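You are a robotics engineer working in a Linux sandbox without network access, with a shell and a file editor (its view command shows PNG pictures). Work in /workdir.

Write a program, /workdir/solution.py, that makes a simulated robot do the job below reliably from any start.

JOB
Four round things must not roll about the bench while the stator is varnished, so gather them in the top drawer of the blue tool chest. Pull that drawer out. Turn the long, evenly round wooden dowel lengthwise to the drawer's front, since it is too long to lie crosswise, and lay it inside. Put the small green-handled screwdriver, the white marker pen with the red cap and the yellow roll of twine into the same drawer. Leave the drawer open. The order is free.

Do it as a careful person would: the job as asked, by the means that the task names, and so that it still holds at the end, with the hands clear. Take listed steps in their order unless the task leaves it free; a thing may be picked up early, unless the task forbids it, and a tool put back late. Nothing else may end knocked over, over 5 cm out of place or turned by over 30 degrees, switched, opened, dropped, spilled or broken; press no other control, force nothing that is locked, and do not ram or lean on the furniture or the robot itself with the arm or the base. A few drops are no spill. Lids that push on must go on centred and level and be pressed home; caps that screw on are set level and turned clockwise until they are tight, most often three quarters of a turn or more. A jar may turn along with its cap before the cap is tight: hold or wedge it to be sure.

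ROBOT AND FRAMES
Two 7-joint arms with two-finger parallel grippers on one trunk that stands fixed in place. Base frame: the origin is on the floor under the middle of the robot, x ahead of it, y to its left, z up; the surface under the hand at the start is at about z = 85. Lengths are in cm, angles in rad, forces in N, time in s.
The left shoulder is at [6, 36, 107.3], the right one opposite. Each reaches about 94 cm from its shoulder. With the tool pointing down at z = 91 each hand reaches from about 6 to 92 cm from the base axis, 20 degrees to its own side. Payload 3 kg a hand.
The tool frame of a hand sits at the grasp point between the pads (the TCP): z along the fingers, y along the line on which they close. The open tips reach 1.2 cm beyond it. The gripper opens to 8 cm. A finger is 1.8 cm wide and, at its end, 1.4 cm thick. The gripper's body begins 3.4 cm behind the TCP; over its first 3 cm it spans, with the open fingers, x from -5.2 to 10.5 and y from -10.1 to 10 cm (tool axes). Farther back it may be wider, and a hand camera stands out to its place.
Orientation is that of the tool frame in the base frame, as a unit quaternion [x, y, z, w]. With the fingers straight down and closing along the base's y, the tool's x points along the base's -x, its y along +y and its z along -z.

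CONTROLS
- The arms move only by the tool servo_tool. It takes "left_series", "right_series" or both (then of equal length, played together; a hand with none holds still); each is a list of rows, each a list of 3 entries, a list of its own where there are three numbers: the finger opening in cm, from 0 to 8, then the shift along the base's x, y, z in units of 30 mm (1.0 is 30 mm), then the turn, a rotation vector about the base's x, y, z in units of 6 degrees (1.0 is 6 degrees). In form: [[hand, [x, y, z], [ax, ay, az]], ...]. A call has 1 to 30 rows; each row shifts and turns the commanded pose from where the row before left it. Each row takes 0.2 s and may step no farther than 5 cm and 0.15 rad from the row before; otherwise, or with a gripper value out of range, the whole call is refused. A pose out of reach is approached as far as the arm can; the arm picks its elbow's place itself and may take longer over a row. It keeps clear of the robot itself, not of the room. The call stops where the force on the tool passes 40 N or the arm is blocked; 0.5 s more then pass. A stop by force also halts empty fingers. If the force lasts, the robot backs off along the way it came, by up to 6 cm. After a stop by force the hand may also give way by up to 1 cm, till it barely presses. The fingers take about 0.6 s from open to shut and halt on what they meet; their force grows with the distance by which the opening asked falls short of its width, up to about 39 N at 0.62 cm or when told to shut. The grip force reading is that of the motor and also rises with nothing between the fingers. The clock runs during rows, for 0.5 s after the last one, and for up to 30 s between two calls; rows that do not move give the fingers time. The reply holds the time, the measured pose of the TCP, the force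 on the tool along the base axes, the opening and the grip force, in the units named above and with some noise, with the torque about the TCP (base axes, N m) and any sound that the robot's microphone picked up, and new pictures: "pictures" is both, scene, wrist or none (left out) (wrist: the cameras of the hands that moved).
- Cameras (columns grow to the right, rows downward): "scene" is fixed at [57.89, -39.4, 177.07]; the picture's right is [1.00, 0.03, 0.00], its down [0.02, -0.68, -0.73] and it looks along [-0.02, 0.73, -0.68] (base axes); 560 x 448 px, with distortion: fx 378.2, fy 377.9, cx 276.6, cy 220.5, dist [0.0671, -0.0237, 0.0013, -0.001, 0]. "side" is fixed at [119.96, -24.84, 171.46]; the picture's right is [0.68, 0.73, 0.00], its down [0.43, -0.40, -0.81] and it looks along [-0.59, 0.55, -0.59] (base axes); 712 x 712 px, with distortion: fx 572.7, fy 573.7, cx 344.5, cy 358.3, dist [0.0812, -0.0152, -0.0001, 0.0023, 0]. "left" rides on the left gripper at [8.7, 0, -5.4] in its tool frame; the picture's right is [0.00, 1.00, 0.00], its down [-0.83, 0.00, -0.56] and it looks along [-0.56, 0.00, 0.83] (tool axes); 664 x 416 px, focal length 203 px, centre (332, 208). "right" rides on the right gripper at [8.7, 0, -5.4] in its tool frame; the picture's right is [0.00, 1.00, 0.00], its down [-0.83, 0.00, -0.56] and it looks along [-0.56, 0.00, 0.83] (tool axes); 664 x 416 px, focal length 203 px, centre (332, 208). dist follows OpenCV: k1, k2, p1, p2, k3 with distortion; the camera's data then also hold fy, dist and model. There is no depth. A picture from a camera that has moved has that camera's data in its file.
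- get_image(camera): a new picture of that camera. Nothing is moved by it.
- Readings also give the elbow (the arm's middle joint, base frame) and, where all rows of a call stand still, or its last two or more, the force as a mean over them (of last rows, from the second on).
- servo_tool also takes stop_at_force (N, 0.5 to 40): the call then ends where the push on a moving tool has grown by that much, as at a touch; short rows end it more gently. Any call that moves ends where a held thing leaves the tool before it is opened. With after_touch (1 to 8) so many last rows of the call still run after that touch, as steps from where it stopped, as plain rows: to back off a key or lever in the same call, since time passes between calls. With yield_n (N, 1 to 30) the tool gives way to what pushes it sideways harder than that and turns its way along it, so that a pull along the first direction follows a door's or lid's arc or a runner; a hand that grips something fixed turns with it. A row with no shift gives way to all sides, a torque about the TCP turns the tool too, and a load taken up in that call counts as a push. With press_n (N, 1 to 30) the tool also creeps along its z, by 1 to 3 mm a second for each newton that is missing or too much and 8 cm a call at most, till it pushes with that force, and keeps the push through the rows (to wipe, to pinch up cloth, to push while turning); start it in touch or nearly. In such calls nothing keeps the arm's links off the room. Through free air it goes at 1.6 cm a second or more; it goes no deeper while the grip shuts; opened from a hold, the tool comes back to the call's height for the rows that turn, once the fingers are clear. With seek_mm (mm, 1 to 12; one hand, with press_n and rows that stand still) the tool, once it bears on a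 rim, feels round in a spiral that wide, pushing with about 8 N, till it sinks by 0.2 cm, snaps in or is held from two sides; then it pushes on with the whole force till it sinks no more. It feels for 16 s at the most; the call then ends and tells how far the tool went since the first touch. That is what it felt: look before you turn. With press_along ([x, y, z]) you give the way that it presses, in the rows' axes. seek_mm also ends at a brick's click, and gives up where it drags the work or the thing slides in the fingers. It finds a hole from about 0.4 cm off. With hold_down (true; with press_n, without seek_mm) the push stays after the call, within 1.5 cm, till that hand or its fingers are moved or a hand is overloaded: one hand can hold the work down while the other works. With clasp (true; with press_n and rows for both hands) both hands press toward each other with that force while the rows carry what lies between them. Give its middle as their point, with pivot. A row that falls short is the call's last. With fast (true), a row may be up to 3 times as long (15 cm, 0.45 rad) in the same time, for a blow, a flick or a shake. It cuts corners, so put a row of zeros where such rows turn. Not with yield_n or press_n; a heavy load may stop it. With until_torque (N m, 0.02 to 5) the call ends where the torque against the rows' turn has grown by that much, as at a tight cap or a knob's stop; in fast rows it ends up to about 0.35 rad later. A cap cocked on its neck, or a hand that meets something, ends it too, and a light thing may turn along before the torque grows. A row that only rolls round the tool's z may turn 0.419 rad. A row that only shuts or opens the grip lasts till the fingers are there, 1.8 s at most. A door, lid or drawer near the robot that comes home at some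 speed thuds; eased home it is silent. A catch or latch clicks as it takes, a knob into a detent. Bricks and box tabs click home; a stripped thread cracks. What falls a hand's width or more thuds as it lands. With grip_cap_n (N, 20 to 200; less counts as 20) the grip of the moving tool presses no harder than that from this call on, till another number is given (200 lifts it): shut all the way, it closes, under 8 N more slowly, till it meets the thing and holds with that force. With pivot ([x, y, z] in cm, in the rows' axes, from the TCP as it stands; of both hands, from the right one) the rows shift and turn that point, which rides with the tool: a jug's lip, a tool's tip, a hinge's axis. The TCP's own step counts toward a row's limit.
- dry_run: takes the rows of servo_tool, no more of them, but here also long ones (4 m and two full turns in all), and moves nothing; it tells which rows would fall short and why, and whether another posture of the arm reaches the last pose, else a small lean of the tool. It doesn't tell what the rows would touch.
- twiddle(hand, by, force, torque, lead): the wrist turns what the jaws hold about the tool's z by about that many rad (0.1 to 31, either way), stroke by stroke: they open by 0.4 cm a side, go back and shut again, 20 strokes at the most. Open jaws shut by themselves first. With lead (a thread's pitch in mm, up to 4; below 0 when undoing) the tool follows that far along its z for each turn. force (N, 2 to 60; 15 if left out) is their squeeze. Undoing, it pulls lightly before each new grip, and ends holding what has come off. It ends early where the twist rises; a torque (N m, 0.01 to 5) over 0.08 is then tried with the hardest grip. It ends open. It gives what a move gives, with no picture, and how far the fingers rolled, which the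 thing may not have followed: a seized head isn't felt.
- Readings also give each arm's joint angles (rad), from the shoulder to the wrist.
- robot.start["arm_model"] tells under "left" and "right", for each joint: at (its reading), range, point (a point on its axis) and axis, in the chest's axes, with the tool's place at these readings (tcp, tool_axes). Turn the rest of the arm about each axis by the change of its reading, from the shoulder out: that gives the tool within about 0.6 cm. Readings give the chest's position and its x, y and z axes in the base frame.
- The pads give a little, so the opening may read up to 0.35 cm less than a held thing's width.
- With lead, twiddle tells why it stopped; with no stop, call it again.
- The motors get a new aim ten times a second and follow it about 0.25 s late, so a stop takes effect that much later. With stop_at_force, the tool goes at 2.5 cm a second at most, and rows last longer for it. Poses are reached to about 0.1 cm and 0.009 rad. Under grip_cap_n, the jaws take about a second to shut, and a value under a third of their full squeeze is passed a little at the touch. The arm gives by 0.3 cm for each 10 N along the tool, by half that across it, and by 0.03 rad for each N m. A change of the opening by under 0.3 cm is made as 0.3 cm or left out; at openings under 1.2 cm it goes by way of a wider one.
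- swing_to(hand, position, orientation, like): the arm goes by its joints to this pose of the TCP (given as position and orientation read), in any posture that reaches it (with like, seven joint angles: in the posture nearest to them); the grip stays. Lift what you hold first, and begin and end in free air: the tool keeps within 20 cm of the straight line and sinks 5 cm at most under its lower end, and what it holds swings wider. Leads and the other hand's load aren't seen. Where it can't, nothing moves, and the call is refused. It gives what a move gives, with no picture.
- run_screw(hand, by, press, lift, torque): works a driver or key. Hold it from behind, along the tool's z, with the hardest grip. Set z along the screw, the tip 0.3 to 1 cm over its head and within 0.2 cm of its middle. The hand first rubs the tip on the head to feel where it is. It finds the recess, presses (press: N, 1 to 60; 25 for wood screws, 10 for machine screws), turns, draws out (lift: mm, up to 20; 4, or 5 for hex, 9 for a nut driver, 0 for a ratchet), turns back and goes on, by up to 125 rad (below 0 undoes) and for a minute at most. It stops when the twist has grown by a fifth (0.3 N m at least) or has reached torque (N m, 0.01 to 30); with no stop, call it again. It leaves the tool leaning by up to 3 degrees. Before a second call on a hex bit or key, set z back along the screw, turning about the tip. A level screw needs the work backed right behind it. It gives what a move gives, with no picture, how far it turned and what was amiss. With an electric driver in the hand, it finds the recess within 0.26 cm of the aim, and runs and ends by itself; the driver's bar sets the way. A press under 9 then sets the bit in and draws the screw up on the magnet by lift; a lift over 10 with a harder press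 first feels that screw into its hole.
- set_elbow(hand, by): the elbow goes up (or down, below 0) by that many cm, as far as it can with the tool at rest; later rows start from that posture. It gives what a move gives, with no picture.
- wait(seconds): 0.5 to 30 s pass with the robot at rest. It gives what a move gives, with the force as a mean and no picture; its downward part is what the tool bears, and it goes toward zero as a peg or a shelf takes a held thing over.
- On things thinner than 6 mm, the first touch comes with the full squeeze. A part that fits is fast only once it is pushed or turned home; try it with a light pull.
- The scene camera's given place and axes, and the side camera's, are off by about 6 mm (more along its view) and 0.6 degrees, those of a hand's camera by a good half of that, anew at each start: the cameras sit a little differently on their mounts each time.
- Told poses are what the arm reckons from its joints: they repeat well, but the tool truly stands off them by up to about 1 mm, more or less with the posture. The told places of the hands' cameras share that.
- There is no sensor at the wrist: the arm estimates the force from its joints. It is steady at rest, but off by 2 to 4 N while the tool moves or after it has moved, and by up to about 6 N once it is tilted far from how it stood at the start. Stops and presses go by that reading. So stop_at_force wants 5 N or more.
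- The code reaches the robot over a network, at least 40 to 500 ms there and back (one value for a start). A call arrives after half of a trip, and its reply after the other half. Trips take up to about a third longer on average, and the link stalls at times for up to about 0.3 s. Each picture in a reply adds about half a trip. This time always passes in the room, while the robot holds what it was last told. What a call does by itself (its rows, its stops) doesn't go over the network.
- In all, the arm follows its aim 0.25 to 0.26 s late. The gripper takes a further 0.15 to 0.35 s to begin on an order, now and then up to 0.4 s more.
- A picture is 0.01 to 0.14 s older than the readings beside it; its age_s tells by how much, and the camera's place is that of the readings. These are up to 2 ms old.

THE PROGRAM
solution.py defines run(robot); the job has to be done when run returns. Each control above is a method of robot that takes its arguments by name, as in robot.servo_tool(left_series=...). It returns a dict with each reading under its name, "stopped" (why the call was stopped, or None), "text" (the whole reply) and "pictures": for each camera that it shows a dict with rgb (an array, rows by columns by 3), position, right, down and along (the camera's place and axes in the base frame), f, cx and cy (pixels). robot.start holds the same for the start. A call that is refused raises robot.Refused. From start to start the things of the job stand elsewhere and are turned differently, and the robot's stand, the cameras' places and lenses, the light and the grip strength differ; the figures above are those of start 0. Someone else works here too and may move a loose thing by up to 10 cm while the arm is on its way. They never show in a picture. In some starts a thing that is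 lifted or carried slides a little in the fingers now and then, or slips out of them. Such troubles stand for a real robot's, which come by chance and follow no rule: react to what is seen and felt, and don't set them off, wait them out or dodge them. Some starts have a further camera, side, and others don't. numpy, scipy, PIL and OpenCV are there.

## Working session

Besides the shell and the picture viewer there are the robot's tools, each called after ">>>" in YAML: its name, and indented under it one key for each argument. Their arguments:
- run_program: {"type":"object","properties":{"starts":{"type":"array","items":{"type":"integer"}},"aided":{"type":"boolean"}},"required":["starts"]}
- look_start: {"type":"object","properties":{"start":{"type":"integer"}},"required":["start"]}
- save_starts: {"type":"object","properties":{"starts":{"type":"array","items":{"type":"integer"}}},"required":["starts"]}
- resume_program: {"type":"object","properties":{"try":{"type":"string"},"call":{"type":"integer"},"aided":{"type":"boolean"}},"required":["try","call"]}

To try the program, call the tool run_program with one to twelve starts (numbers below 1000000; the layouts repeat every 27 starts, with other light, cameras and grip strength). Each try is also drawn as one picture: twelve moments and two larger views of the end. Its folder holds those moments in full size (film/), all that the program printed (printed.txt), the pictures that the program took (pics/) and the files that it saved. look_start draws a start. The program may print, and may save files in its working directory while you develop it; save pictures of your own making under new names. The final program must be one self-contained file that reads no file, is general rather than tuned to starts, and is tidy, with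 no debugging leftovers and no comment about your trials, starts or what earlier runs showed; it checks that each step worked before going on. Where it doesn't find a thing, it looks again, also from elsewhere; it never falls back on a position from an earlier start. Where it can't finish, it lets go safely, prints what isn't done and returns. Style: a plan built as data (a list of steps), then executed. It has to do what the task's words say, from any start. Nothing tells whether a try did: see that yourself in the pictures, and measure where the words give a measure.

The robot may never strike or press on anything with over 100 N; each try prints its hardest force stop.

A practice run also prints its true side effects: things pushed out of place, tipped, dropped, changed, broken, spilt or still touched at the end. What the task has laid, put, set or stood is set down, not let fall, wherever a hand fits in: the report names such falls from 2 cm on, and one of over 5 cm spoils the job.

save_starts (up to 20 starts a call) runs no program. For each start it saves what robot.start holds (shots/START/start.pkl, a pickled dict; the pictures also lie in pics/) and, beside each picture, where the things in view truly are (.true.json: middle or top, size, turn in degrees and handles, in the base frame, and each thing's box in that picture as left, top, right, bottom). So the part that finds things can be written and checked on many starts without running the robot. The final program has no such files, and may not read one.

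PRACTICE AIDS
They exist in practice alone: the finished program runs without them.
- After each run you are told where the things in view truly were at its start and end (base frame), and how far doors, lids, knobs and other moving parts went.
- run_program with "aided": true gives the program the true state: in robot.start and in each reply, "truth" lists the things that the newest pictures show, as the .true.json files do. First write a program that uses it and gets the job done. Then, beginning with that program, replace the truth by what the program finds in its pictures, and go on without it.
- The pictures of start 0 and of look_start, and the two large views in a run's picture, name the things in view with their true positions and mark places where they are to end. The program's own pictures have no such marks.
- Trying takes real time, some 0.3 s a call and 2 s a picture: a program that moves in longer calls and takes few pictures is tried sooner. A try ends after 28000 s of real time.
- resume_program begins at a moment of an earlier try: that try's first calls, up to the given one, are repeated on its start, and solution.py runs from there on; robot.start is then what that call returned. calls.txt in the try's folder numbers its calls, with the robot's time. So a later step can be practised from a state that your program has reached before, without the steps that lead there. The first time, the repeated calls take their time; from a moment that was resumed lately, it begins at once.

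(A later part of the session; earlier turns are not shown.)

```bash
cd /workdir/dev && cat p0_head.py p1_view.py
```

```text
"""Gather the dowel, the screwdriver, the marker and the twine in the top drawer of the tool chest.

The left arm does the work and its hand camera does the seeing; the right arm is parked aside.
Lengths are in cm, forces in N, and everything is in the base frame unless it says otherwise.
"""
import copy
import heapq
from dataclasses import dataclass, replace
from functools import lru_cache, partial
from itertools import product
from typing import Callable

import cv2
import numpy as np
from scipy import ndimage, optimize
from scipy.spatial.transform import Rotation

UP = np.array([0.0, 0.0, 1.0])
BENCH_Z = 85.0
CARRY_Z = BENCH_Z + 35.0
CAMERA_IN_TOOL = np.array([8.7, 0.0, -5.4])
TOOL_IN_CAMERA = np.array([[0, 1, 0], [-0.828, 0, -0.561], [-0.561, 0, 0.828]])
WIDE_OPEN = 8.0


class Trouble(Exception):
    """A step did not work out."""


# ---------------------------------------------------------------- geometry

def unit(v):
    v = np.asarray(v, float)
    return v / np.linalg.norm(v)


def heading(angle):
    return np.array([np.cos(angle), np.sin(angle), 0.0])


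def bearing(v):
    return float(np.arctan2(v[1], v[0]))


def wrap(angle):
    return (angle + np.pi) % (2 * np.pi) - np.pi


def turn(axis, angle):
    return cv2.Rodrigues(np.asarray(axis, float) * angle)[0]


def turn_between(a, b):
    """The rotation vector that takes frame a to frame b."""
    return Rotation.from_matrix(b @ a.T).as_rotvec()


def frame(z, x):
    z = unit(z)
    x = unit(x - z * (x @ z))
    return np.column_stack([x, np.cross(z, x), z])


def pointing_down(camera_side, lean=0.0):
    """Fingers down with the camera toward camera_side, the fingertips leaning that way by lean."""
    return frame(-UP * np.cos(lean) + camera_side * np.sin(lean), camera_side)


def at_height(p, z):
    return np.array([p[0], p[1], z])


@dataclass(frozen=True, eq=False)
class Pose:
    """A place and orientation of the tool."""
    position: np.ndarray
    axes: np.ndarray

    def shifted(self, shift):
        return Pose(self.position + shift, self.axes)

    def at_height(self, z):
        return Pose(at_height(self.position, z), self.axes)

    def backed(self, distance):
        return self.shifted(-distance * self.axes[:, 2])

    def turned(self, rotation, about):
        return Pose(about + rotation @ (self.position - about), rotation @ self.axes)

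    def world(self, points):
        return self.position + points @ self.axes.T

    def carry(self, held):
        """A thing given in tool axes, in the base frame."""
        return held.moved(self.position, self.axes)

    def take(self, thing):
        """A thing given in the base frame, in tool axes."""
        return thing.moved(-self.position @ self.axes, self.axes.T)

    def near(self, other, distance, angle):
        return (np.linalg.norm(self.position - other.position) < distance
                and np.linalg.norm(turn_between(self.axes, other.axes)) < angle)


def box_points(box, step):
    """Points on the faces of a box given as (low, high) for each of its three axes."""
    axes = [np.linspace(lo, hi, max(2, int(np.ceil((hi - lo) / step)) + 1)) for lo, hi in box]
    points = np.array(list(product(*axes)))
    return points[np.isclose(points[:, :, None], np.array(box)).any(axis=(1, 2))]


def box_distance(points, box):
    beyond = [np.maximum(lo - points[..., i], points[..., i] - hi) for i, (lo, hi) in enumerate(box)]
    return np.sqrt(sum(np.maximum(d, 0) ** 2 for d in beyond)) + np.minimum(np.max(beyond, axis=0), 0)


# ---------------------------------------------------------------- the hand's shape, in tool axes

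FINGERTIP = 1.2
PALM = 3.4
HAND_BOXES = [
    ((-2.1, 2.1), (-10.2, 10.2), (-6.0, -PALM)),
    ((-3.0, 3.0), (-10.2, 10.2), (-11.0, -6.0)),
    ((-5.4, -3.0), (-1.8, 1.8), (-7.8, -4.2)),
    ((7.3, 11.3), (-1.8, 1.8), (-8.0, -4.5)),
    ((3.0, 7.3), (-1.8, 1.8), (-9.5, -6.5)),
    ((-3.0, 3.0), (-9.8, 9.8), (-15.5, -11.0)),
]


def finger_boxes(gap):
    boxes = []
    for width, inner, outer, depth in ((0.9, 0.0, 1.45, (-0.7, FINGERTIP)), (1.0, 0.3, 1.8, (-1.7, -0.7)),
                                       (1.1, 0.6, 2.1, (-2.9, -1.7)), (1.1, 0.8, 2.6, (-PALM, -2.9))):
        boxes.append(((-width, width), (gap / 2 + inner, gap / 2 + outer), depth))
        boxes.append(((-width, width), (-gap / 2 - outer, -gap / 2 - inner), depth))
    return boxes


BODY_POINTS = np.vstack([box_points(box, 1.1) for box in HAND_BOXES])


@lru_cache(maxsize=None)
def finger_points(gap):
    return np.vstack([box_points(box, 0.7) for box in finger_boxes(gap)])


# ---------------------------------------------------------------- pictures

# Hue (degrees), chroma and log brightness of a colour, each as the limits (none, full, full, none).
COLOURS = {
    "wood": ((42, 52, 68, 75), (0.11, 0.22, 0.45, 0.6), (-1.9, -1.4, 0.2, 0.5)),
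    "yellow": ((62, 71, 102, 115), (0.1, 0.22, 0.7, 0.9), (-1.2, -0.6, 2, 3)),
    "green": ((120, 135, 190, 205), (0.08, 0.22, 8, 9), None),
    "red": ((-30, -18, 20, 32), (0.15, 0.45, 8, 9), None),
    "white": (None, (-2, -1, 0.16, 0.25), (-0.15, 0.2, 2, 3)),
    "blue": ((200, 212, 255, 268), (0.15, 0.4, 8, 9), None),
    "dark": (None, (-2, -1, 0.2, 0.35), (-9, -8, -0.55, -0.25)),
    "metal": (None, (-2, -1, 0.16, 0.25), (-0.7, -0.3, 2, 3)),
}


class Grid:
    """A level grid of cells; rows run along its first axis."""

    def __init__(self, middle, half_size, cell, angle=0.0):
        self.middle = at_height(middle, 0.0)
        self.cell = cell
        self.axes = np.array([heading(angle), heading(angle + np.pi / 2)])
        self.shape = tuple(int(2 * h / cell) + 1 for h in half_size)
        self.half = (np.array(self.shape) - 1) / 2

    def point(self, index, z):
        return self.middle + (np.asarray(index) - self.half) * self.cell @ self.axes + z * UP

    def index(self, points):
        return (points - self.middle) @ self.axes.T / self.cell + self.half

    def points(self, z):
        return self.point(np.moveaxis(np.indices(self.shape), 0, -1), z)


class View:
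    """A picture with its camera. gap is the finger opening if the camera rides on a hand."""

    def __init__(self, picture, gap=None, mounting_error=np.zeros(6)):
        self.picture, self.gap = picture, gap
        self.rgb = np.asarray(picture["rgb"], np.uint8)
        self.told_position = np.array(picture["position"], float)
        told_axes = np.column_stack([picture[k] for k in ("right", "down", "along")])
        self.told_axes = Rotation.from_matrix(told_axes).as_matrix()
        self.remount(mounting_error)
        self.focal = np.array([picture["f"], picture.get("fy", picture["f"])], float)
        self.centre = np.array([picture["cx"], picture["cy"]], float)
        self.lens = np.array(picture.get("dist", np.zeros(5)), float)
        self.open_view = np.ones(self.rgb.shape[:2], np.uint8)
        if gap is not None:
            self.mask_hand()
        self.features, self.likenesses = None, {}

    def mask_hand(self):
        tool_axes = self.told_axes @ TOOL_IN_CAMERA
        tool = Pose(self.told_position - tool_axes @ CAMERA_IN_TOOL, tool_axes)
        for box in finger_boxes(self.gap) + [((-1.6, 1.6), (-14, 14), (-6, -PALM - 0.5))]:
            self.mask(tool.world(np.array(list(product(*[(lo - 0.25, hi + 0.25) for lo, hi in box])))))

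    def mask(self, points):
        """Leave out what a convex body with these points hides."""
        pixels = self.project(points[(points - self.position) @ self.axes[:, 2] > 1])
        if len(pixels):
            cv2.fillConvexPoly(self.open_view, cv2.convexHull(pixels.astype(np.int32)), 0)

    def past(self, chest):
        """The view without the part that the chest hides."""
        view = copy.copy(self)
        view.open_view = self.open_view.copy()
        for box in chest.boxes():
            view.mask(chest.origin + box_points(box, 4.0) @ chest.axes.T)
        return view

    def balanced(self):
        """The picture scaled so that its large, nearly grey areas are grey and of brightness 1."""
        image = self.rgb.astype(np.float32) + 4
        pixels = image[self.open_view > 0][::7]
        top = pixels.max(axis=1)
        dull = (top - pixels.min(axis=1)) / top
        usable = (top > 70) & (top < 250)
        if usable.sum() < 100:
            return image / 140
        grey = pixels[usable & (dull <= np.percentile(dull[usable], 60))]
        cast = np.median(grey / grey.mean(axis=1, keepdims=True), axis=0)
        return image / (cast * np.median(grey.mean(axis=1))).astype(np.float32)

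    def likeness(self, colour):
        """For each pixel, from 0 to 1, how well it fits one of COLOURS."""
        if self.features is None:
            image = cv2.GaussianBlur(self.balanced(), (0, 0), 0.6)
            warm, yellow = np.log(image[..., 0] / image[..., 1]), np.log(image[..., 1] / image[..., 2])
            hue = (np.degrees(np.arctan2(yellow, warm)) + 70) % 360 - 70
            self.features = hue, np.hypot(warm, yellow), np.log(image.mean(axis=2))
        if colour not in self.likenesses:
            fits = [np.interp(feature, limits, [0, 1, 1, 0])
                    for feature, limits in zip(self.features, COLOURS[colour]) if limits]
            self.likenesses[colour] = np.prod(fits, axis=0).astype(np.float32)
        return self.likenesses[colour]

    def remount(self, error):
        """Apply the mounting error: a shift and a rotation vector, in the camera's own axes."""
        self.position = self.told_position + self.told_axes @ error[:3]
        self.axes = self.told_axes @ cv2.Rodrigues(error[3:])[0]

    def project(self, points):
        seen = (points - self.position) @ self.axes
        flat = seen[..., :2] / np.maximum(seen[..., 2:], 0.1)
        if self.lens.any():
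            r2 = np.minimum((flat ** 2).sum(axis=-1, keepdims=True), 2.0)
            flat = flat * (1 + self.lens[0] * r2 + self.lens[1] * r2 ** 2)
        return np.where(seen[..., 2:] > 0.1, flat * self.focal + self.centre, -1e4)

    def on_level(self, pixels, z):
        """Where the rays of these pixels of a hand camera meet the height z."""
        flat = (pixels - self.centre) / self.focal
        rays = np.concatenate([flat, np.ones_like(flat[..., :1])], axis=-1) @ self.axes.T
        return self.position + rays * (z - self.position[2]) / rays[..., 2:]

    def sample(self, image, points):
        """The image's values at a 2-D array of points, and which of the points are in view."""
        pixels = self.project(points).astype(np.float32)
        values = cv2.remap(image, pixels, None, cv2.INTER_LINEAR)
        return values, cv2.remap(self.open_view, pixels, None, cv2.INTER_NEAREST) > 0

    def grey(self):
        return cv2.cvtColor(self.rgb, cv2.COLOR_RGB2GRAY).astype(np.float32)


def texture(grey, seen, sigma):
    """Local contrast alone, as an 8-bit image."""
    weight = seen.astype(np.float32)

    def mean(image):
        return cv2.GaussianBlur(image * weight, (0, 0), sigma) / (cv2.GaussianBlur(weight, (0, 0), sigma) + 1e-3)

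    detail = grey - mean(grey)
    return np.clip(128 + 45 * weight * detail / np.sqrt(mean(detail ** 2) + 9), 0, 255).astype(np.uint8)


def neighbours(views, reach):
    """The pairs of views taken less than reach apart."""
    return [(a, b) for i, a in enumerate(views) for b in views[i + 1:]
            if 4 < np.linalg.norm(a.position - b.position) < reach]


def match_on_bench(a, b):
    """Pixels of the two views that show the same spots of the bench."""
    grid = Grid((a.position + b.position) / 2 + 10 * (a.axes[:, 2] + b.axes[:, 2]), (42, 42), 0.2)
    points = grid.points(BENCH_Z)
    images, common = [], np.ones(grid.shape, bool)
    for view in (a, b):
        grey, seen = view.sample(view.grey(), points)
        common &= seen & (np.linalg.norm(points - view.position, axis=-1) < 68)
        images.append(texture(cv2.GaussianBlur(grey, (0, 0), 1.0), seen, 6))
    common = cv2.erode(common.astype(np.uint8), np.ones((21, 21), np.uint8))
    spots = cv2.goodFeaturesToTrack(images[0], 400, 0.05, 10, mask=common, blockSize=9)
    if spots is None:
        return np.zeros((0, 2)), np.zeros((0, 2))
    flow = dict(winSize=(21, 21), maxLevel=1)
    there, found, _ = cv2.calcOpticalFlowPyrLK(images[0], images[1], spots, None, **flow)
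    back, _, misfit = cv2.calcOpticalFlowPyrLK(images[1], images[0], there, None, **flow)
    good = ((found[:, 0] > 0) & (np.linalg.norm(back - spots, axis=-1)[:, 0] < 0.3) & (misfit[:, 0] < 20)
            & (np.linalg.norm(there - spots, axis=-1)[:, 0] < 7))
    return tuple(view.project(grid.point(cells[good, 0, ::-1], BENCH_Z))
                 for view, cells in ((a, spots), (b, there)))


def calibrate(views):
    """The hand camera's mounting error, from overlapping views of the bench."""
    pairs = [(a, b, *match_on_bench(a, b)) for a, b in neighbours(views, 42)]
    if sum(len(pair[2]) for pair in pairs) < 200:
        return np.zeros(6)
    spread = np.array([0.3, 0.3, 0.6, 0.006, 0.006, 0.006])

    def gaps(x):
        for view in views:
            view.remount(x * spread)
        return np.concatenate([(a.on_level(pa, BENCH_Z) - b.on_level(pb, BENCH_Z))[:, :2] for a, b, pa, pb in pairs])

    x = np.zeros(6)
    for scale in (0.4, 0.25, 0.15, 0.1, 0.1, 0.1):
        weight = 0.15 / scale / (1 + (gaps(x) ** 2).sum(axis=1, keepdims=True) / scale ** 2)
        x = optimize.least_squares(lambda v: np.append(gaps(v) * weight, v), x, max_nfev=4).x
    return x * spread


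def stereo_points(a, b):
    """Points on the surfaces that two views from about the same height both show."""
    base = b.position - a.position
    length, along = np.linalg.norm(base), unit(base)
    axes = frame(-UP + along * along[2], along)
    focal, half, levels = 180.0, 300, 96
    u, v = np.meshgrid(np.arange(-half - levels, half), np.arange(-half, half))
    rays = np.stack([u / focal, v / focal, np.ones(u.shape)], axis=-1) @ axes.T
    images, masks = [], []
    for view in (a, b):
        grey, seen = view.sample(view.grey(), view.position + rays)
        images.append(grey.astype(np.uint8))
        masks.append(ndimage.binary_erosion(seen, iterations=4))
    least = int(focal * length / (a.position[2] - BENCH_Z + 4))
    matcher = cv2.StereoSGBM_create(least, levels, 5, P1=200, P2=1200, disp12MaxDiff=1, preFilterCap=31,
                                    uniquenessRatio=12, speckleWindowSize=50, speckleRange=1,
                                    mode=cv2.STEREO_SGBM_MODE_HH4)
    shift = matcher.compute(*images).astype(np.float32) / 16
    rows, columns = np.indices(shift.shape, np.float32)
    good = (shift > least + 0.5) & masks[0]
    good &= cv2.remap(masks[1].astype(np.uint8), columns - shift, rows, cv2.INTER_NEAREST) > 0
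    left = images[0].astype(np.float32)
    right = cv2.remap(images[1], columns - shift, rows, cv2.INTER_LINEAR).astype(np.float32)
    slopes = [cv2.Sobel(image, cv2.CV_32F, 1, 0) for image in (left, right)]
    cross, power_a, power_b = (cv2.blur(slopes[i] * slopes[j], (5, 5)) for i, j in ((0, 1), (0, 0), (1, 1)))
    good &= cross > 0.65 * np.sqrt((power_a + 150) * (power_b + 150))
    return a.position + rays[good] * (focal * length / shift[good])[:, None]


def streaks(views, grid):
    """The cells of the bench with a thin bright line, such as a wire that is too low to show in the relief."""
    points = Grid(grid.middle, grid.half * grid.cell, grid.cell / 2).points(BENCH_Z + 0.2)
    total, count = 0, 1e-5
    for view in views:
        grey, seen = view.sample(np.log(view.grey() + 10), points)
        weight = seen * np.exp(-np.linalg.norm(points - view.position, axis=-1) / 8)
        total, count = total + weight * (grey - cv2.medianBlur(grey, 5)), count + weight
    detail, found = np.clip(total / count, -0.12, 0.12), False
    for angle in np.radians(range(0, 180, 10)):
        line = np.zeros((21, 21))
        np.add.at(line, tuple(np.round(10 + np.outer(np.linspace(-10, 10, 41), heading(angle)[:2])).astype(int).T), 1)
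        found |= cv2.filter2D(detail, -1, line / line.sum()) > 0.035
    return found[::2, ::2]


class Relief:
    """How high things stand above the bench, as far as several pairs of views agree on it, and where it is bare."""

    TALLEST = 30

    def __init__(self, views):
        self.grid = Grid((60, 10), (45, 70), 0.5)
        maps = [self.height_map(stereo_points(*pair)) for a, b in neighbours(views, 19) for pair in ((a, b), (b, a))]
        maps = np.sort(maps + [np.full(self.grid.shape, -9.0)] * 5, axis=0)
        agreed = (maps[4:] - maps[:-4] < 0.4 + 0.08 * maps[4:]) & (maps[2:-2] > 4)
        tall = np.where(agreed, maps[2:-2], 0).max(axis=0)
        count = (maps > -9).sum(axis=0)
        usual = np.take_along_axis(maps, (-1 - count // 2)[None], axis=0)[0] * (count >= 4)
        heights = np.maximum(tall, np.where(usual > 0.8, usual, 0))
        level = ndimage.binary_closing((np.abs(maps) < 0.6).sum(axis=0) >= 3, iterations=4)
        self.level_around = ndimage.distance_transform_edt(level, sampling=self.grid.cell)
        wires = ndimage.binary_dilation(streaks(views, self.grid) & (self.level_around > 1.5))
        self.heights = np.maximum(ndimage.grey_opening(heights, (2, 2)), 0.5 * wires)
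        self.field = None

    def height_map(self, points):
        index = np.round(self.grid.index(points)).astype(int)
        heights = points[:, 2] - BENCH_Z
        good = ((index >= 0) & (index < self.grid.shape)).all(axis=1) & (heights < self.TALLEST)
        result = np.full(self.grid.shape, -9.0)
        np.maximum.at(result, tuple(index[good].T), heights[good])
        return result

    def leave_out(self, body, margin):
        """Drop what belongs to a body whose shape is known, and patches that are mere specks or fringes of it."""
        tops = self.grid.points(BENCH_Z) + self.heights[..., None] * UP
        self.heights[body.distance(tops) < margin] = 0
        patches, count = ndimage.label(self.heights > 0, np.ones((3, 3)))
        apart = body.distance(self.grid.points(BENCH_Z + 2)) > margin + 1
        self.heights[np.bincount(patches[apart], minlength=count + 1)[patches] < 16] = 0
        self.field = None

    def inland(self, points):
        """How far the bench is known to be level round the points."""
        return ndimage.map_coordinates(self.level_around, self.grid.index(points).T, order=1)

    def distance(self, points):
        cell = self.grid.cell
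        if self.field is None:
            free = np.arange(cell / 2, self.TALLEST + 15, cell) > self.heights[..., None]
            free[0, 0, 0] = False
            self.field = ndimage.distance_transform_edt(free, sampling=cell).astype(np.float32) - cell / 2
        index = np.column_stack([self.grid.index(points), (points[:, 2] - BENCH_Z) / cell - 0.5])
        return ndimage.map_coordinates(self.field, index.T, order=1, mode="nearest")
```

```bash
cd /workdir/dev && cat p2_find.py
```

```text
# ---------------------------------------------------------------- finding things

def climb(score, steps, rounds=5):
    """The offsets, one for each step, that score best on ever finer lattices. score rates rows of offsets."""
    steps = np.array(steps, float)
    lattice = np.array(list(product(range(-2, 3), repeat=len(steps))))
    lattice = lattice[np.argsort(np.abs(lattice).sum(axis=1), kind="stable")]
    best = np.zeros(len(steps))
    for level in range(rounds):
        tries = best + lattice * steps * 0.55 ** level
        best = tries[np.argmax(score(tries))]
    return best


def overhead(views, colour, grid, z):
    """A map of the colour at height z, as the mean over the views that show each cell."""
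    points = grid.points(z)
    total, count = np.zeros(grid.shape, np.float32), np.full(grid.shape, 1e-3, np.float32)
    for view in views:
        values, seen = view.sample(view.likeness(colour), points)
        total += values * seen
        count += seen
    return total / count


def best_matches(views, grid, z, stencil, count):
    """Places and angles where the stencil, a list of (colour, weight, level points), fits best."""
    maps = {colour: overhead(views, colour, grid, z) for colour in {entry[0] for entry in stencil}}
    half = int(max(np.linalg.norm(points, axis=1).max() for _, _, points in stencil) / grid.cell) + 2
    angles = np.radians(np.arange(0, 360, 6))
    scores = np.zeros((len(angles),) + grid.shape, np.float32)
    for score, angle in zip(scores, angles):
        axes = np.array([heading(angle), heading(angle + np.pi / 2)]) @ grid.axes.T / grid.cell
        for colour, image in maps.items():
            kernel = np.zeros((2 * half + 1,) * 2, np.float32)
            for _, weight, points in (entry for entry in stencil if entry[0] == colour):
                np.add.at(kernel, tuple(np.round(points @ axes + half).astype(int).T), weight / len(points))
            score += cv2.filter2D(image, -1, kernel, borderType=cv2.BORDER_CONSTANT)
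    best, matches = scores.max(axis=0), []
    for _ in range(count):
        cell = np.unravel_index(best.argmax(), best.shape)
        matches.append((grid.point(cell, z), angles[scores[:, cell[0], cell[1]].argmax()]))
        best[np.linalg.norm(grid.points(z) - matches[-1][0], axis=-1) < 5] = -9
    return matches


def patch(xs, ys):
    return np.array(list(product(xs, ys)), float)


def seen_mean(views, colour, points_for):
    """Per row of points, the mean likeness where they are in view, and the largest share that one view shows."""
    total = count = share = 0
    for view in views:
        values, seen = view.sample(view.likeness(colour), points_for(view))
        total, count = total + (values * seen).sum(axis=1), count + seen.sum(axis=1)
        share = np.maximum(share, seen.mean(axis=1))
    return (total + 0.5) / (count + 1), share


@dataclass(frozen=True)
class Kind:
    """A round thing. Its parts are (from, to, radius, colour) along its axis, with ends that bulge by dome radii.

    grips is the stretch to hold it by, and give is how much it yields to the fingers.
    """
    name: str
    parts: tuple
    dome: float
    grips: tuple
    best_grip: float
    give: float = 0.0
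    two_ended: bool = False

    @property
    def radius(self):
        return max(part[2] for part in self.parts)

    @property
    def half_length(self):
        return self.parts[-1][1]

    def radius_at(self, t):
        return max(r for lo, hi, r, _ in self.parts if lo - 0.6 <= t <= hi + 0.6)

    @lru_cache(maxsize=None)
    def skin(self):
        """Points on its surface, with z along its axis."""
        return np.array([r * heading(angle) + t * UP for lo, hi, r, _ in self.parts
                         for t in np.linspace(lo, hi, int(hi - lo) + 2) for angle in np.radians(range(0, 360, 30))])


DOWEL = Kind("wooden dowel", ((-12.45, 12.45, 1.38, "wood"),), 0.5, (-5.0, 5.0), 0.0, two_ended=True)
TWINE = Kind("roll of twine", ((-3.9, 3.9, 2.75, "yellow"),), 0.0, (-2.0, 2.0), 0.0, give=0.6, two_ended=True)
MARKER = Kind("marker pen", ((-6.75, -6.0, 0.9, "red"), (-6.0, 2.0, 0.9, "white"), (2.1, 6.75, 0.93, "red")),
              0.2, (-4.0, 4.0), 0.3)
SCREWDRIVER = Kind("screwdriver", ((-9.15, -4.2, 1.05, "green"), (-4.2, -1.8, 0.75, "green"),
                                   (-1.8, 9.15, 0.25, None)), 0.7, (-7.5, -4.5), -5.5)


@dataclass(frozen=True, eq=False)
class Thing:
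    """Where a thing of some kind is, and how well the pictures agreed with that."""
    kind: Kind
    middle: np.ndarray
    axis: np.ndarray
    fit: float = 0.0

    @property
    def floor_z(self):
        return self.middle[2] - self.kind.radius

    def at(self, t):
        return self.middle + t * self.axis

    def reversed(self):
        return replace(self, axis=-self.axis)

    def moved(self, shift, rotation):
        return replace(self, middle=shift + rotation @ self.middle, axis=rotation @ self.axis)

    def skin(self):
        return self.middle + self.kind.skin() @ frame(self.axis, UP + 0.01).T

    def distance(self, points):
        """Signed distance from its surface."""
        offset = points - self.middle
        along = offset @ self.axis
        off_axis = np.linalg.norm(offset - along[..., None] * self.axis, axis=-1)
        flat = np.stack([along, off_axis], axis=-1)
        return np.min([box_distance(flat, ((lo, hi), (-r, r))) for lo, hi, r, _ in self.kind.parts], axis=0)

    def offset_from(self, other):
        """How far its ends are from those of another sighting."""
        tip = self.kind.half_length
        ways = (self, self.reversed()) if self.kind.two_ended else (self,)
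        return min(max(np.linalg.norm(way.at(t) - other.at(t)) for t in (-tip, tip)) for way in ways)


def outline_points(view, middles, axes, layout, dome=0.0):
    """Points laid over a cylinder as the view shows it. Rows of layout: along, across, overhang of an end."""
    on_axis = middles[:, None] + layout[:, :1] * axes[:, None]
    rays = on_axis - view.position
    across = np.cross(axes[:, None], rays)
    depth = np.linalg.norm(across, axis=-1, keepdims=True)
    slant = np.abs((rays * axes[:, None]).sum(axis=-1, keepdims=True)) / depth
    return on_axis + layout[:, 1:2] * across / depth + layout[:, 2:] * np.hypot(slant, dome) * axes[:, None]


def colour_fit(kind, views, middles, axes):
    """For each pose: how well the colours inside and just outside the outline agree, and the share in view."""
    coloured = [part for part in kind.parts if part[3]]
    fit, in_view, length = 0, 0, sum(hi - lo for lo, hi, _, _ in coloured)

    def mean(colour, layout):
        return seen_mean(views, colour, lambda view: outline_points(view, middles, axes, np.array(layout), kind.dome))

    for lo, hi, r, colour in coloured:
        along = np.linspace(lo + 0.25, hi - 0.25, int((hi - lo) / 0.8) + 2)
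        inside, share = mean(colour, [(t, k * r, 0) for t in along for k in (-0.85, -0.55, 0.55, 0.85)])
        outside = 0.0
        if colour != "white":
            outside = mean(colour, [(t, k * (r + d), 0) for t in along for k in (-1, 1) for d in (0.15, 0.4, 0.7)])[0]
        fit = fit + (inside - outside) * (hi - lo) / length
        in_view = in_view + share * (hi - lo) / length
    for (lo, hi, r, colour), way in ((coloured[0], -1), (coloured[-1], 1)):
        end = (hi if way > 0 else lo) - way * kind.dome * r
        inside, outside = (mean(colour, [(end + sign * way * d, k * r, way * r * np.sqrt(1 - k * k))
                                         for d in (0.1, 0.3, 0.55) for k in (-0.5, 0, 0.5)])[0] for sign in (-1, 1))
        fit = fit + 0.2 * (inside - outside)
    return fit / 1.4, in_view


def shaft_fit(kind, views, middles, axes):
    """For each pose: how clearly a thin line runs where the bare steel part should be."""
    lo, hi = kind.parts[-1][:2]
    along, across = np.linspace(lo + 0.5, hi - 0.5, 24), (-0.6, -0.45, -0.15, 0, 0.15, 0.45, 0.6)
    layout = np.array([(t, d, 0) for t in along for d in across])
    total, count = 0, 0
    for view in views:
        values, seen = view.sample(np.log(view.grey() + 20), outline_points(view, middles, axes, layout))
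        values, seen = values.reshape(-1, 24, 7), seen.reshape(-1, 24, 7).all(axis=2)
        steps = [values[..., 2:5] - values[..., side].mean(axis=2, keepdims=True) for side in ([0, 1], [5, 6])]
        sums = [(step * seen[..., None]).sum(axis=1) for step in steps]
        total = total + np.sqrt(np.maximum(sums[0] * sums[1], 0)).mean(axis=1)
        count = count + seen.sum(axis=1)
    return np.tanh(total / (count + 6) / 0.2)


def refine(thing, views, moves):
    """Fit the thing to the views. moves are (shift, rotation vector) steps; turns are about its best grip."""
    kind = thing.kind
    shifts, spins = (np.array([move[i] for move in moves], float) for i in (0, 1))

    def poses(offsets):
        axes = Rotation.from_rotvec(offsets @ spins).apply(thing.axis)
        return thing.at(kind.best_grip) + offsets @ shifts - kind.best_grip * axes, axes

    def score(offsets):
        fit, in_view = colour_fit(kind, views, *poses(offsets))
        fit = fit * np.minimum(1, in_view / 0.5)
        if kind.parts[-1][3] is None:
            fit = 0.85 * fit + 0.25 * shaft_fit(kind, views, *poses(offsets))
        return fit

    best = climb(score, np.ones(len(moves)))[None]
    middles, axes = poses(best)
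    return Thing(kind, middles[0], axes[0], float(score(best)[0]))


def refine_lying(thing, views):
    none = np.zeros(3)
    spin = 0.9 / max(thing.kind.half_length, 6)
    return refine(thing, views, [(0.5 * thing.axis, none), (0.35 * np.cross(UP, thing.axis), none),
                                 (none, 0.6 * spin * UP)])


def find_thing(kind, views, grid, floor_z):
    """The best sighting of the thing lying at the height floor_z within the grid, however poor."""
    stencil = []
    for lo, hi, r, colour in kind.parts:
        if colour:
            along = np.arange(lo + 0.2, hi, 0.25)
            stencil.append((colour, hi - lo, patch(along, np.linspace(-0.7 * r, 0.7 * r, 5))))
            stencil.append((colour, (lo - hi) * (0.2 if colour == "white" else 1),
                            patch(along, [k * (r + d) for k in (-1, 1) for d in (0.7, 1.1, 1.5)])))
    coloured = [part for part in kind.parts if part[3]]
    pivot = (coloured[0][0] + coloured[-1][1]) / 2
    for (lo, hi, r, colour), way in ((coloured[0], -1), (coloured[-1], 1)):
        beyond = (hi if way > 0 else lo) + way * np.array([1.2, 1.6, 2.0])
        stencil.append((colour, -2.0, patch(beyond, np.linspace(-0.7 * r, 0.7 * r, 5))))
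    stencil = [(colour, weight, points - [pivot, 0]) for colour, weight, points in stencil]
    sightings = []
    for place, angle in best_matches(views, grid, floor_z + kind.radius, stencil, 3):
        for offset in (0, np.pi / 2) if kind is TWINE else (0,) if kind.two_ended else (0, np.pi):
            axis = heading(angle + offset)
            sightings.append(refine_lying(Thing(kind, place - pivot * axis, axis), views))
    return refine_lying(max(sightings, key=lambda thing: thing.fit), views)


@dataclass(frozen=True, eq=False)
class Chest:
    """The tool chest. Its own axes: out of its front, along the front, up; from the foot of the front's middle."""
    origin: np.ndarray
    angle: float
    drawn: float = 0.0
    fit: float = 0.0

    HALF_WIDTH, DEPTH, HEIGHT, RIM = 24.5, 22.5, 30.0, 0.8
    PULL_REACH, PULL_HALF_WIDTH, PULL_TOP, PULL_HEIGHT, PULL_SPACING = 3.75, 19.8, 25.8, 2.45, 5.6
    TRAVEL, PANEL, PANEL_TOP, FLOOR, INNER_HALF_WIDTH, INNER_DEPTH = 17.5, 1.8, 26.1, 22.0, 21.0, 20.0

    @property
    def axes(self):
        return turn(UP, self.angle)

    @property
    def out(self):
        return heading(self.angle)

    @property
    def side(self):
        return heading(self.angle + np.pi / 2)

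    @property
    def front_wall(self):
        return self.drawn - self.PANEL

    @property
    def floor_z(self):
        return self.origin[2] + self.FLOOR

    def world(self, *point):
        return self.origin + self.axes @ np.array(point, float)

    def local(self, points):
        return (points - self.origin) @ self.axes

    def boxes(self):
        """Its solid parts in its own axes, the top drawer's floor last."""
        wide, inner, pull, low = self.HALF_WIDTH, self.INNER_HALF_WIDTH, self.PULL_HALF_WIDTH, self.FLOOR - 1.8
        back = self.front_wall - self.INNER_DEPTH
        return [((-self.DEPTH, 0), (-wide, wide), (self.PANEL_TOP, self.HEIGHT)),
                ((-self.DEPTH, back), (-wide, wide), (0, self.HEIGHT)),
                ((-self.DEPTH, 0), (inner, wide), (0, self.HEIGHT)),
                ((-self.DEPTH, 0), (-wide, -inner), (0, self.HEIGHT)),
                ((-self.DEPTH, self.PULL_REACH), (-wide, wide), (0, low)),
                ((self.front_wall, self.drawn), (-23, 23), (low, self.PANEL_TOP)),
                ((self.drawn, self.drawn + self.PULL_REACH), (-pull, pull), (low + 3, self.PULL_TOP)),
                ((back, self.drawn), (inner, 23), (low, self.PANEL_TOP - 0.5)),
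                ((back, self.drawn), (-23, -inner), (low, self.PANEL_TOP - 0.5)),
                ((back, self.drawn), (-23, 23), (low, self.FLOOR))]

    def distance(self, points, floor=True):
        """Signed distance from the chest and its top drawer, with or without the drawer's floor."""
        local = self.local(points)
        return np.min([box_distance(local, box) for box in self.boxes()[:None if floor else -1]], axis=0)

    def holds(self, thing):
        ends = self.local(np.array([thing.at(way * thing.kind.half_length) for way in (-1, 1)]))
        return bool((np.abs(ends[:, 1]) < self.INNER_HALF_WIDTH + 1).all() and (ends[:, 0] < self.front_wall + 1).all())


def fit_chest(chest, views, marks, steps):
    """Shift and turn the chest till its marks, (colour, weight, points in its own axes), agree with the views."""
    def score(offsets):
        turns = Rotation.from_rotvec((chest.angle + offsets[:, 2:]) * UP).as_matrix()
        origins = chest.origin + offsets[:, :2] @ chest.axes.T[:2]
        total = 0
        for colour, weight, points in marks:
            placed = origins[:, None] + np.einsum("nij,pj->npi", turns, np.array(points, float))
            total = total + weight * seen_mean(views, colour, lambda view: placed)[0]
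        return total / sum(weight for _, weight, _ in marks if weight > 0)

    best = climb(score, steps, 6)
    return replace(chest, origin=chest.world(best[0], best[1], 0), angle=chest.angle + best[2],
                   fit=float(score(best[None])[0]))


def find_chest(views, seen_from):
    """Roughly where the chest is: a dark top in a blue rim, with its front toward seen_from."""
    c = Chest
    half_depth, across = c.DEPTH / 2 - c.RIM / 2, c.HALF_WIDTH - c.RIM / 2
    rim = np.vstack([patch((-half_depth, half_depth), np.linspace(-across, across, 40)),
                     patch(np.linspace(-half_depth, half_depth, 25), (-across, across))])
    mat = patch(np.linspace(2 - half_depth, half_depth - 2, 10), np.linspace(2 - across, across - 2, 20))
    stencil = [("blue", 1.0, rim), ("dark", 1.0, mat), ("blue", -1.0, mat)]
    marks = [(colour, weight, [(x - c.DEPTH / 2, y, c.HEIGHT) for x, y in points]) for colour, weight, points in stencil]
    pulls = [(c.PULL_REACH - 0.4, y, c.PULL_TOP - 0.5 - k * c.PULL_SPACING) for y in range(-18, 19, 3) for k in range(3)]
    sightings = []
    for place, angle in best_matches(views, Grid((65, 20), (65, 100), 1.0), BENCH_Z + c.HEIGHT, stencil, 3):
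        facing = angle if heading(angle) @ (seen_from - place) > 0 else angle + np.pi
        guess = Chest(at_height(place + heading(facing) * c.DEPTH / 2, BENCH_Z), facing)
        guess = fit_chest(guess, views, marks, (1.0, 1.0, 0.035))
        in_front = [view for view in views if guess.local(view.position)[0] > 10] or views
        sightings.append(fit_chest(guess, in_front, marks + [("metal", 0.7, pulls), ("blue", -0.7, pulls)],
                                   (0.01, 0.01, 0.001)))
    return max(sightings, key=lambda chest: chest.fit)


def measure_chest(chest, views):
    """The chest's exact place, from the edges of its blue rim and front in views from above and in front."""
    c = Chest
    across, deep, high = np.linspace(-21, 21, 29), np.linspace(3 - c.DEPTH, -1, 12), range(4, 29, 2)
    for reach, steps in ((2.0, (0.8, 1.5, 0.025)), (0.6, (0.2, 0.3, 0.006))):
        marks = []
        for way in (1, -1):
            widths = way * reach * np.array([0.1, 0.3, 0.55, 1.0])
            sides = [k * (c.HALF_WIDTH - d) for d in widths for k in (-1, 1)]
            marks += [("blue", way, [(d - c.RIM, y, c.HEIGHT) for d in widths for y in across]),
                      ("blue", way / 2, [(x, y, c.HEIGHT) for y in sides for x in deep]),
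                      ("blue", way / 2, [(0, y, z) for y in sides for z in high])]
        chest = fit_chest(chest, views, marks, steps)
    return chest


def measure_drawer(chest, views):
    """The chest with how far its top drawer is out, from the blue top edge of the drawer's front."""
    drawn = np.arange(3.0, Chest.TRAVEL + 2, 0.1)
    marks = [(1.0, -0.9 + np.array([-0.6, -0.3, 0, 0.3, 0.6])), (-0.5, np.array([0.3, 0.6, 0.9])),
             (-0.5, -Chest.PANEL - np.array([0.3, 0.6, 0.9]))]
    score = 0
    for weight, offsets in marks:
        points = np.array([chest.world(d, y, Chest.PANEL_TOP - 0.1) for d in offsets for y in range(-18, 19, 2)])
        placed = points + drawn[:, None, None] * chest.out
        score = score + weight * seen_mean(views, "blue", lambda view: placed)[0]
    return replace(chest, drawn=float(drawn[score > score.max() - 0.03].mean()) if score.max() > 0.4 else 0.0)
```

```bash
cd /workdir/dev && cat p3_arm.py
```

```text
# ---------------------------------------------------------------- moving

class Arm:
    """One arm, moved along straight lines from pose to pose."""

    TWIST_RANGE = np.radians([-196, 106])
    WRIST_RANGE = np.array([22.0, 70.0])

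    def __init__(self, robot, side):
        self.robot, self.side = robot, side
        self.shoulder = np.array([6.0, 36.0 if side == "left" else -36.0, 107.3])
        self.opening = WIDE_OPEN
        self.mounting_error = np.zeros(6)
        self.read(robot.start)
        self.home, self.home_joints = self.pose, list(robot.start[f"{side}_joint angles"])

    def read(self, reply):
        self.reply = reply
        self.pose = Pose(np.array(reply[f"{self.side}_position"], float),
                         Rotation.from_quat(reply[f"{self.side}_orientation"]).as_matrix())
        self.gap = float(reply[f"{self.side}_finger_gap"])

    def twist(self, pose):
        """The camera's side of the hand, as an angle from the way back to the shoulder."""
        middle = self.TWIST_RANGE.mean()
        return wrap(bearing(pose.axes[:, 0]) - bearing(self.shoulder - pose.position) - middle) + middle

    def wrist(self, pose):
        """About where the forearm ends."""
        joint = pose.backed(21.0).position
        return joint + 8.8 * frame(pose.axes[:, 2], self.shoulder - joint)[:, 0]

    def slack(self, pose):
        """How far the pose is within the arm's limits: 1 is well within, below 0 is beyond."""
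        twist, stretch = self.twist(pose), np.linalg.norm(self.wrist(pose) - self.shoulder)
        return min(1, (twist - self.TWIST_RANGE[0]) / 0.3, (self.TWIST_RANGE[1] - twist) / 0.3,
                   (stretch - self.WRIST_RANGE[0]) / 3, (self.WRIST_RANGE[1] - stretch) / 3)

    def within_reach(self, pose, margin=3.0):
        """The pose, shifted level toward or away from the shoulder till it is that far within reach."""
        inward = unit(at_height(self.shoulder - pose.position, 0))
        for _ in range(20):
            stretch = np.linalg.norm(self.wrist(pose) - self.shoulder)
            excess = stretch - np.clip(stretch, *(self.WRIST_RANGE + [margin, -margin]))
            if abs(excess) < 0.1:
                break
            pose = pose.shifted(excess * inward)
        return pose

    def spheres(self, pose):
        """Centres and radii of spheres round the wrist and the forearm."""
        wrist = self.wrist(pose)
        centres = [pose.backed(d).position for d in (15, 19, 23, 27)]
        centres += [wrist + d * unit(self.shoulder + 10 * UP - wrist) for d in (0, 7, 14)]
        return np.array(centres), np.array([4.8] * 4 + [7.0] * 3)

    def between(self, path, step, angle_step):
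        """The path in small steps, turning the way round that the wrist allows."""
        poses = [path[0]]
        for a, b in zip(path, path[1:]):
            yaw = self.twist(b) - self.twist(a) + wrap(bearing(self.shoulder - b.position)
                                                       - bearing(self.shoulder - a.position))
            tilt, shift = turn_between(a.axes, turn(UP, -yaw) @ b.axes), b.position - a.position
            count = int(max(np.linalg.norm(shift) / step, (abs(yaw) + np.linalg.norm(tilt)) / angle_step)) + 1
            poses += [Pose(a.position + t * shift, turn(UP, t * yaw) @ turn(tilt, t) @ a.axes)
                      for t in np.arange(1, count + 1) / count]
        return poses

    def rows(self, path, step, angle_step):
        poses = self.between([self.pose, *path], step, angle_step)
        return [[self.opening, ((b.position - a.position) / 3).tolist(),
                 (np.degrees(turn_between(a.axes, b.axes)) / 6).tolist()] for a, b in zip(poses, poses[1:])]

    def play(self, rows, **options):
        """Run the rows; False if they were stopped."""
        for first in range(0, len(rows), 30):
            self.read(self.robot.servo_tool(**{f"{self.side}_series": rows[first:first + 30]}, **options))
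            if self.reply["stopped"]:
                return False
            if any("out of reach" in reading for reading in self.reply):
                raise Trouble(f"a pose is out of the {self.side} arm's reach")
        return True

    def move(self, *path, step=4.0):
        """Go through free air."""
        if not self.play(self.rows(path, step, 0.035 * step)):
            raise Trouble(f"the {self.side} arm was stopped: {self.reply['stopped']}")
        if not self.pose.near(path[-1], 1.5, 0.1):
            raise Trouble(f"the {self.side} arm did not reach its pose")

    def feel(self, *path, force=6.0, step=0.4):
        """Go slowly, till the end of the path or a touch; True on a touch."""
        return not self.play(self.rows(path, step, 0.06 * step), stop_at_force=force)

    def raise_elbow(self):
        self.read(self.robot.set_elbow(hand=self.side, by=30))

    def go_home(self):
        """Return to the pose and the posture of the start, which has the elbow up."""
        self.move(self.home)
        self.raise_elbow()
        self.read(self.robot.swing_to(hand=self.side, position=self.home.position.tolist(), like=self.home_joints,
                                      orientation=Rotation.from_matrix(self.home.axes).as_quat().tolist()))

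    def wait(self, seconds):
        self.read(self.robot.wait(seconds=seconds))

    def grip(self, opening, **options):
        self.opening = float(np.clip(opening, 0, WIDE_OPEN))
        self.play([[self.opening, [0, 0, 0], [0, 0, 0]]] * 3, **options)

    def look(self):
        picture = self.robot.get_image(camera=self.side)["pictures"][self.side]
        return View(picture, self.gap, self.mounting_error)

    def look_from(self, pose):
        self.opening = WIDE_OPEN
        self.move(self.within_reach(pose))
        return self.look()
```

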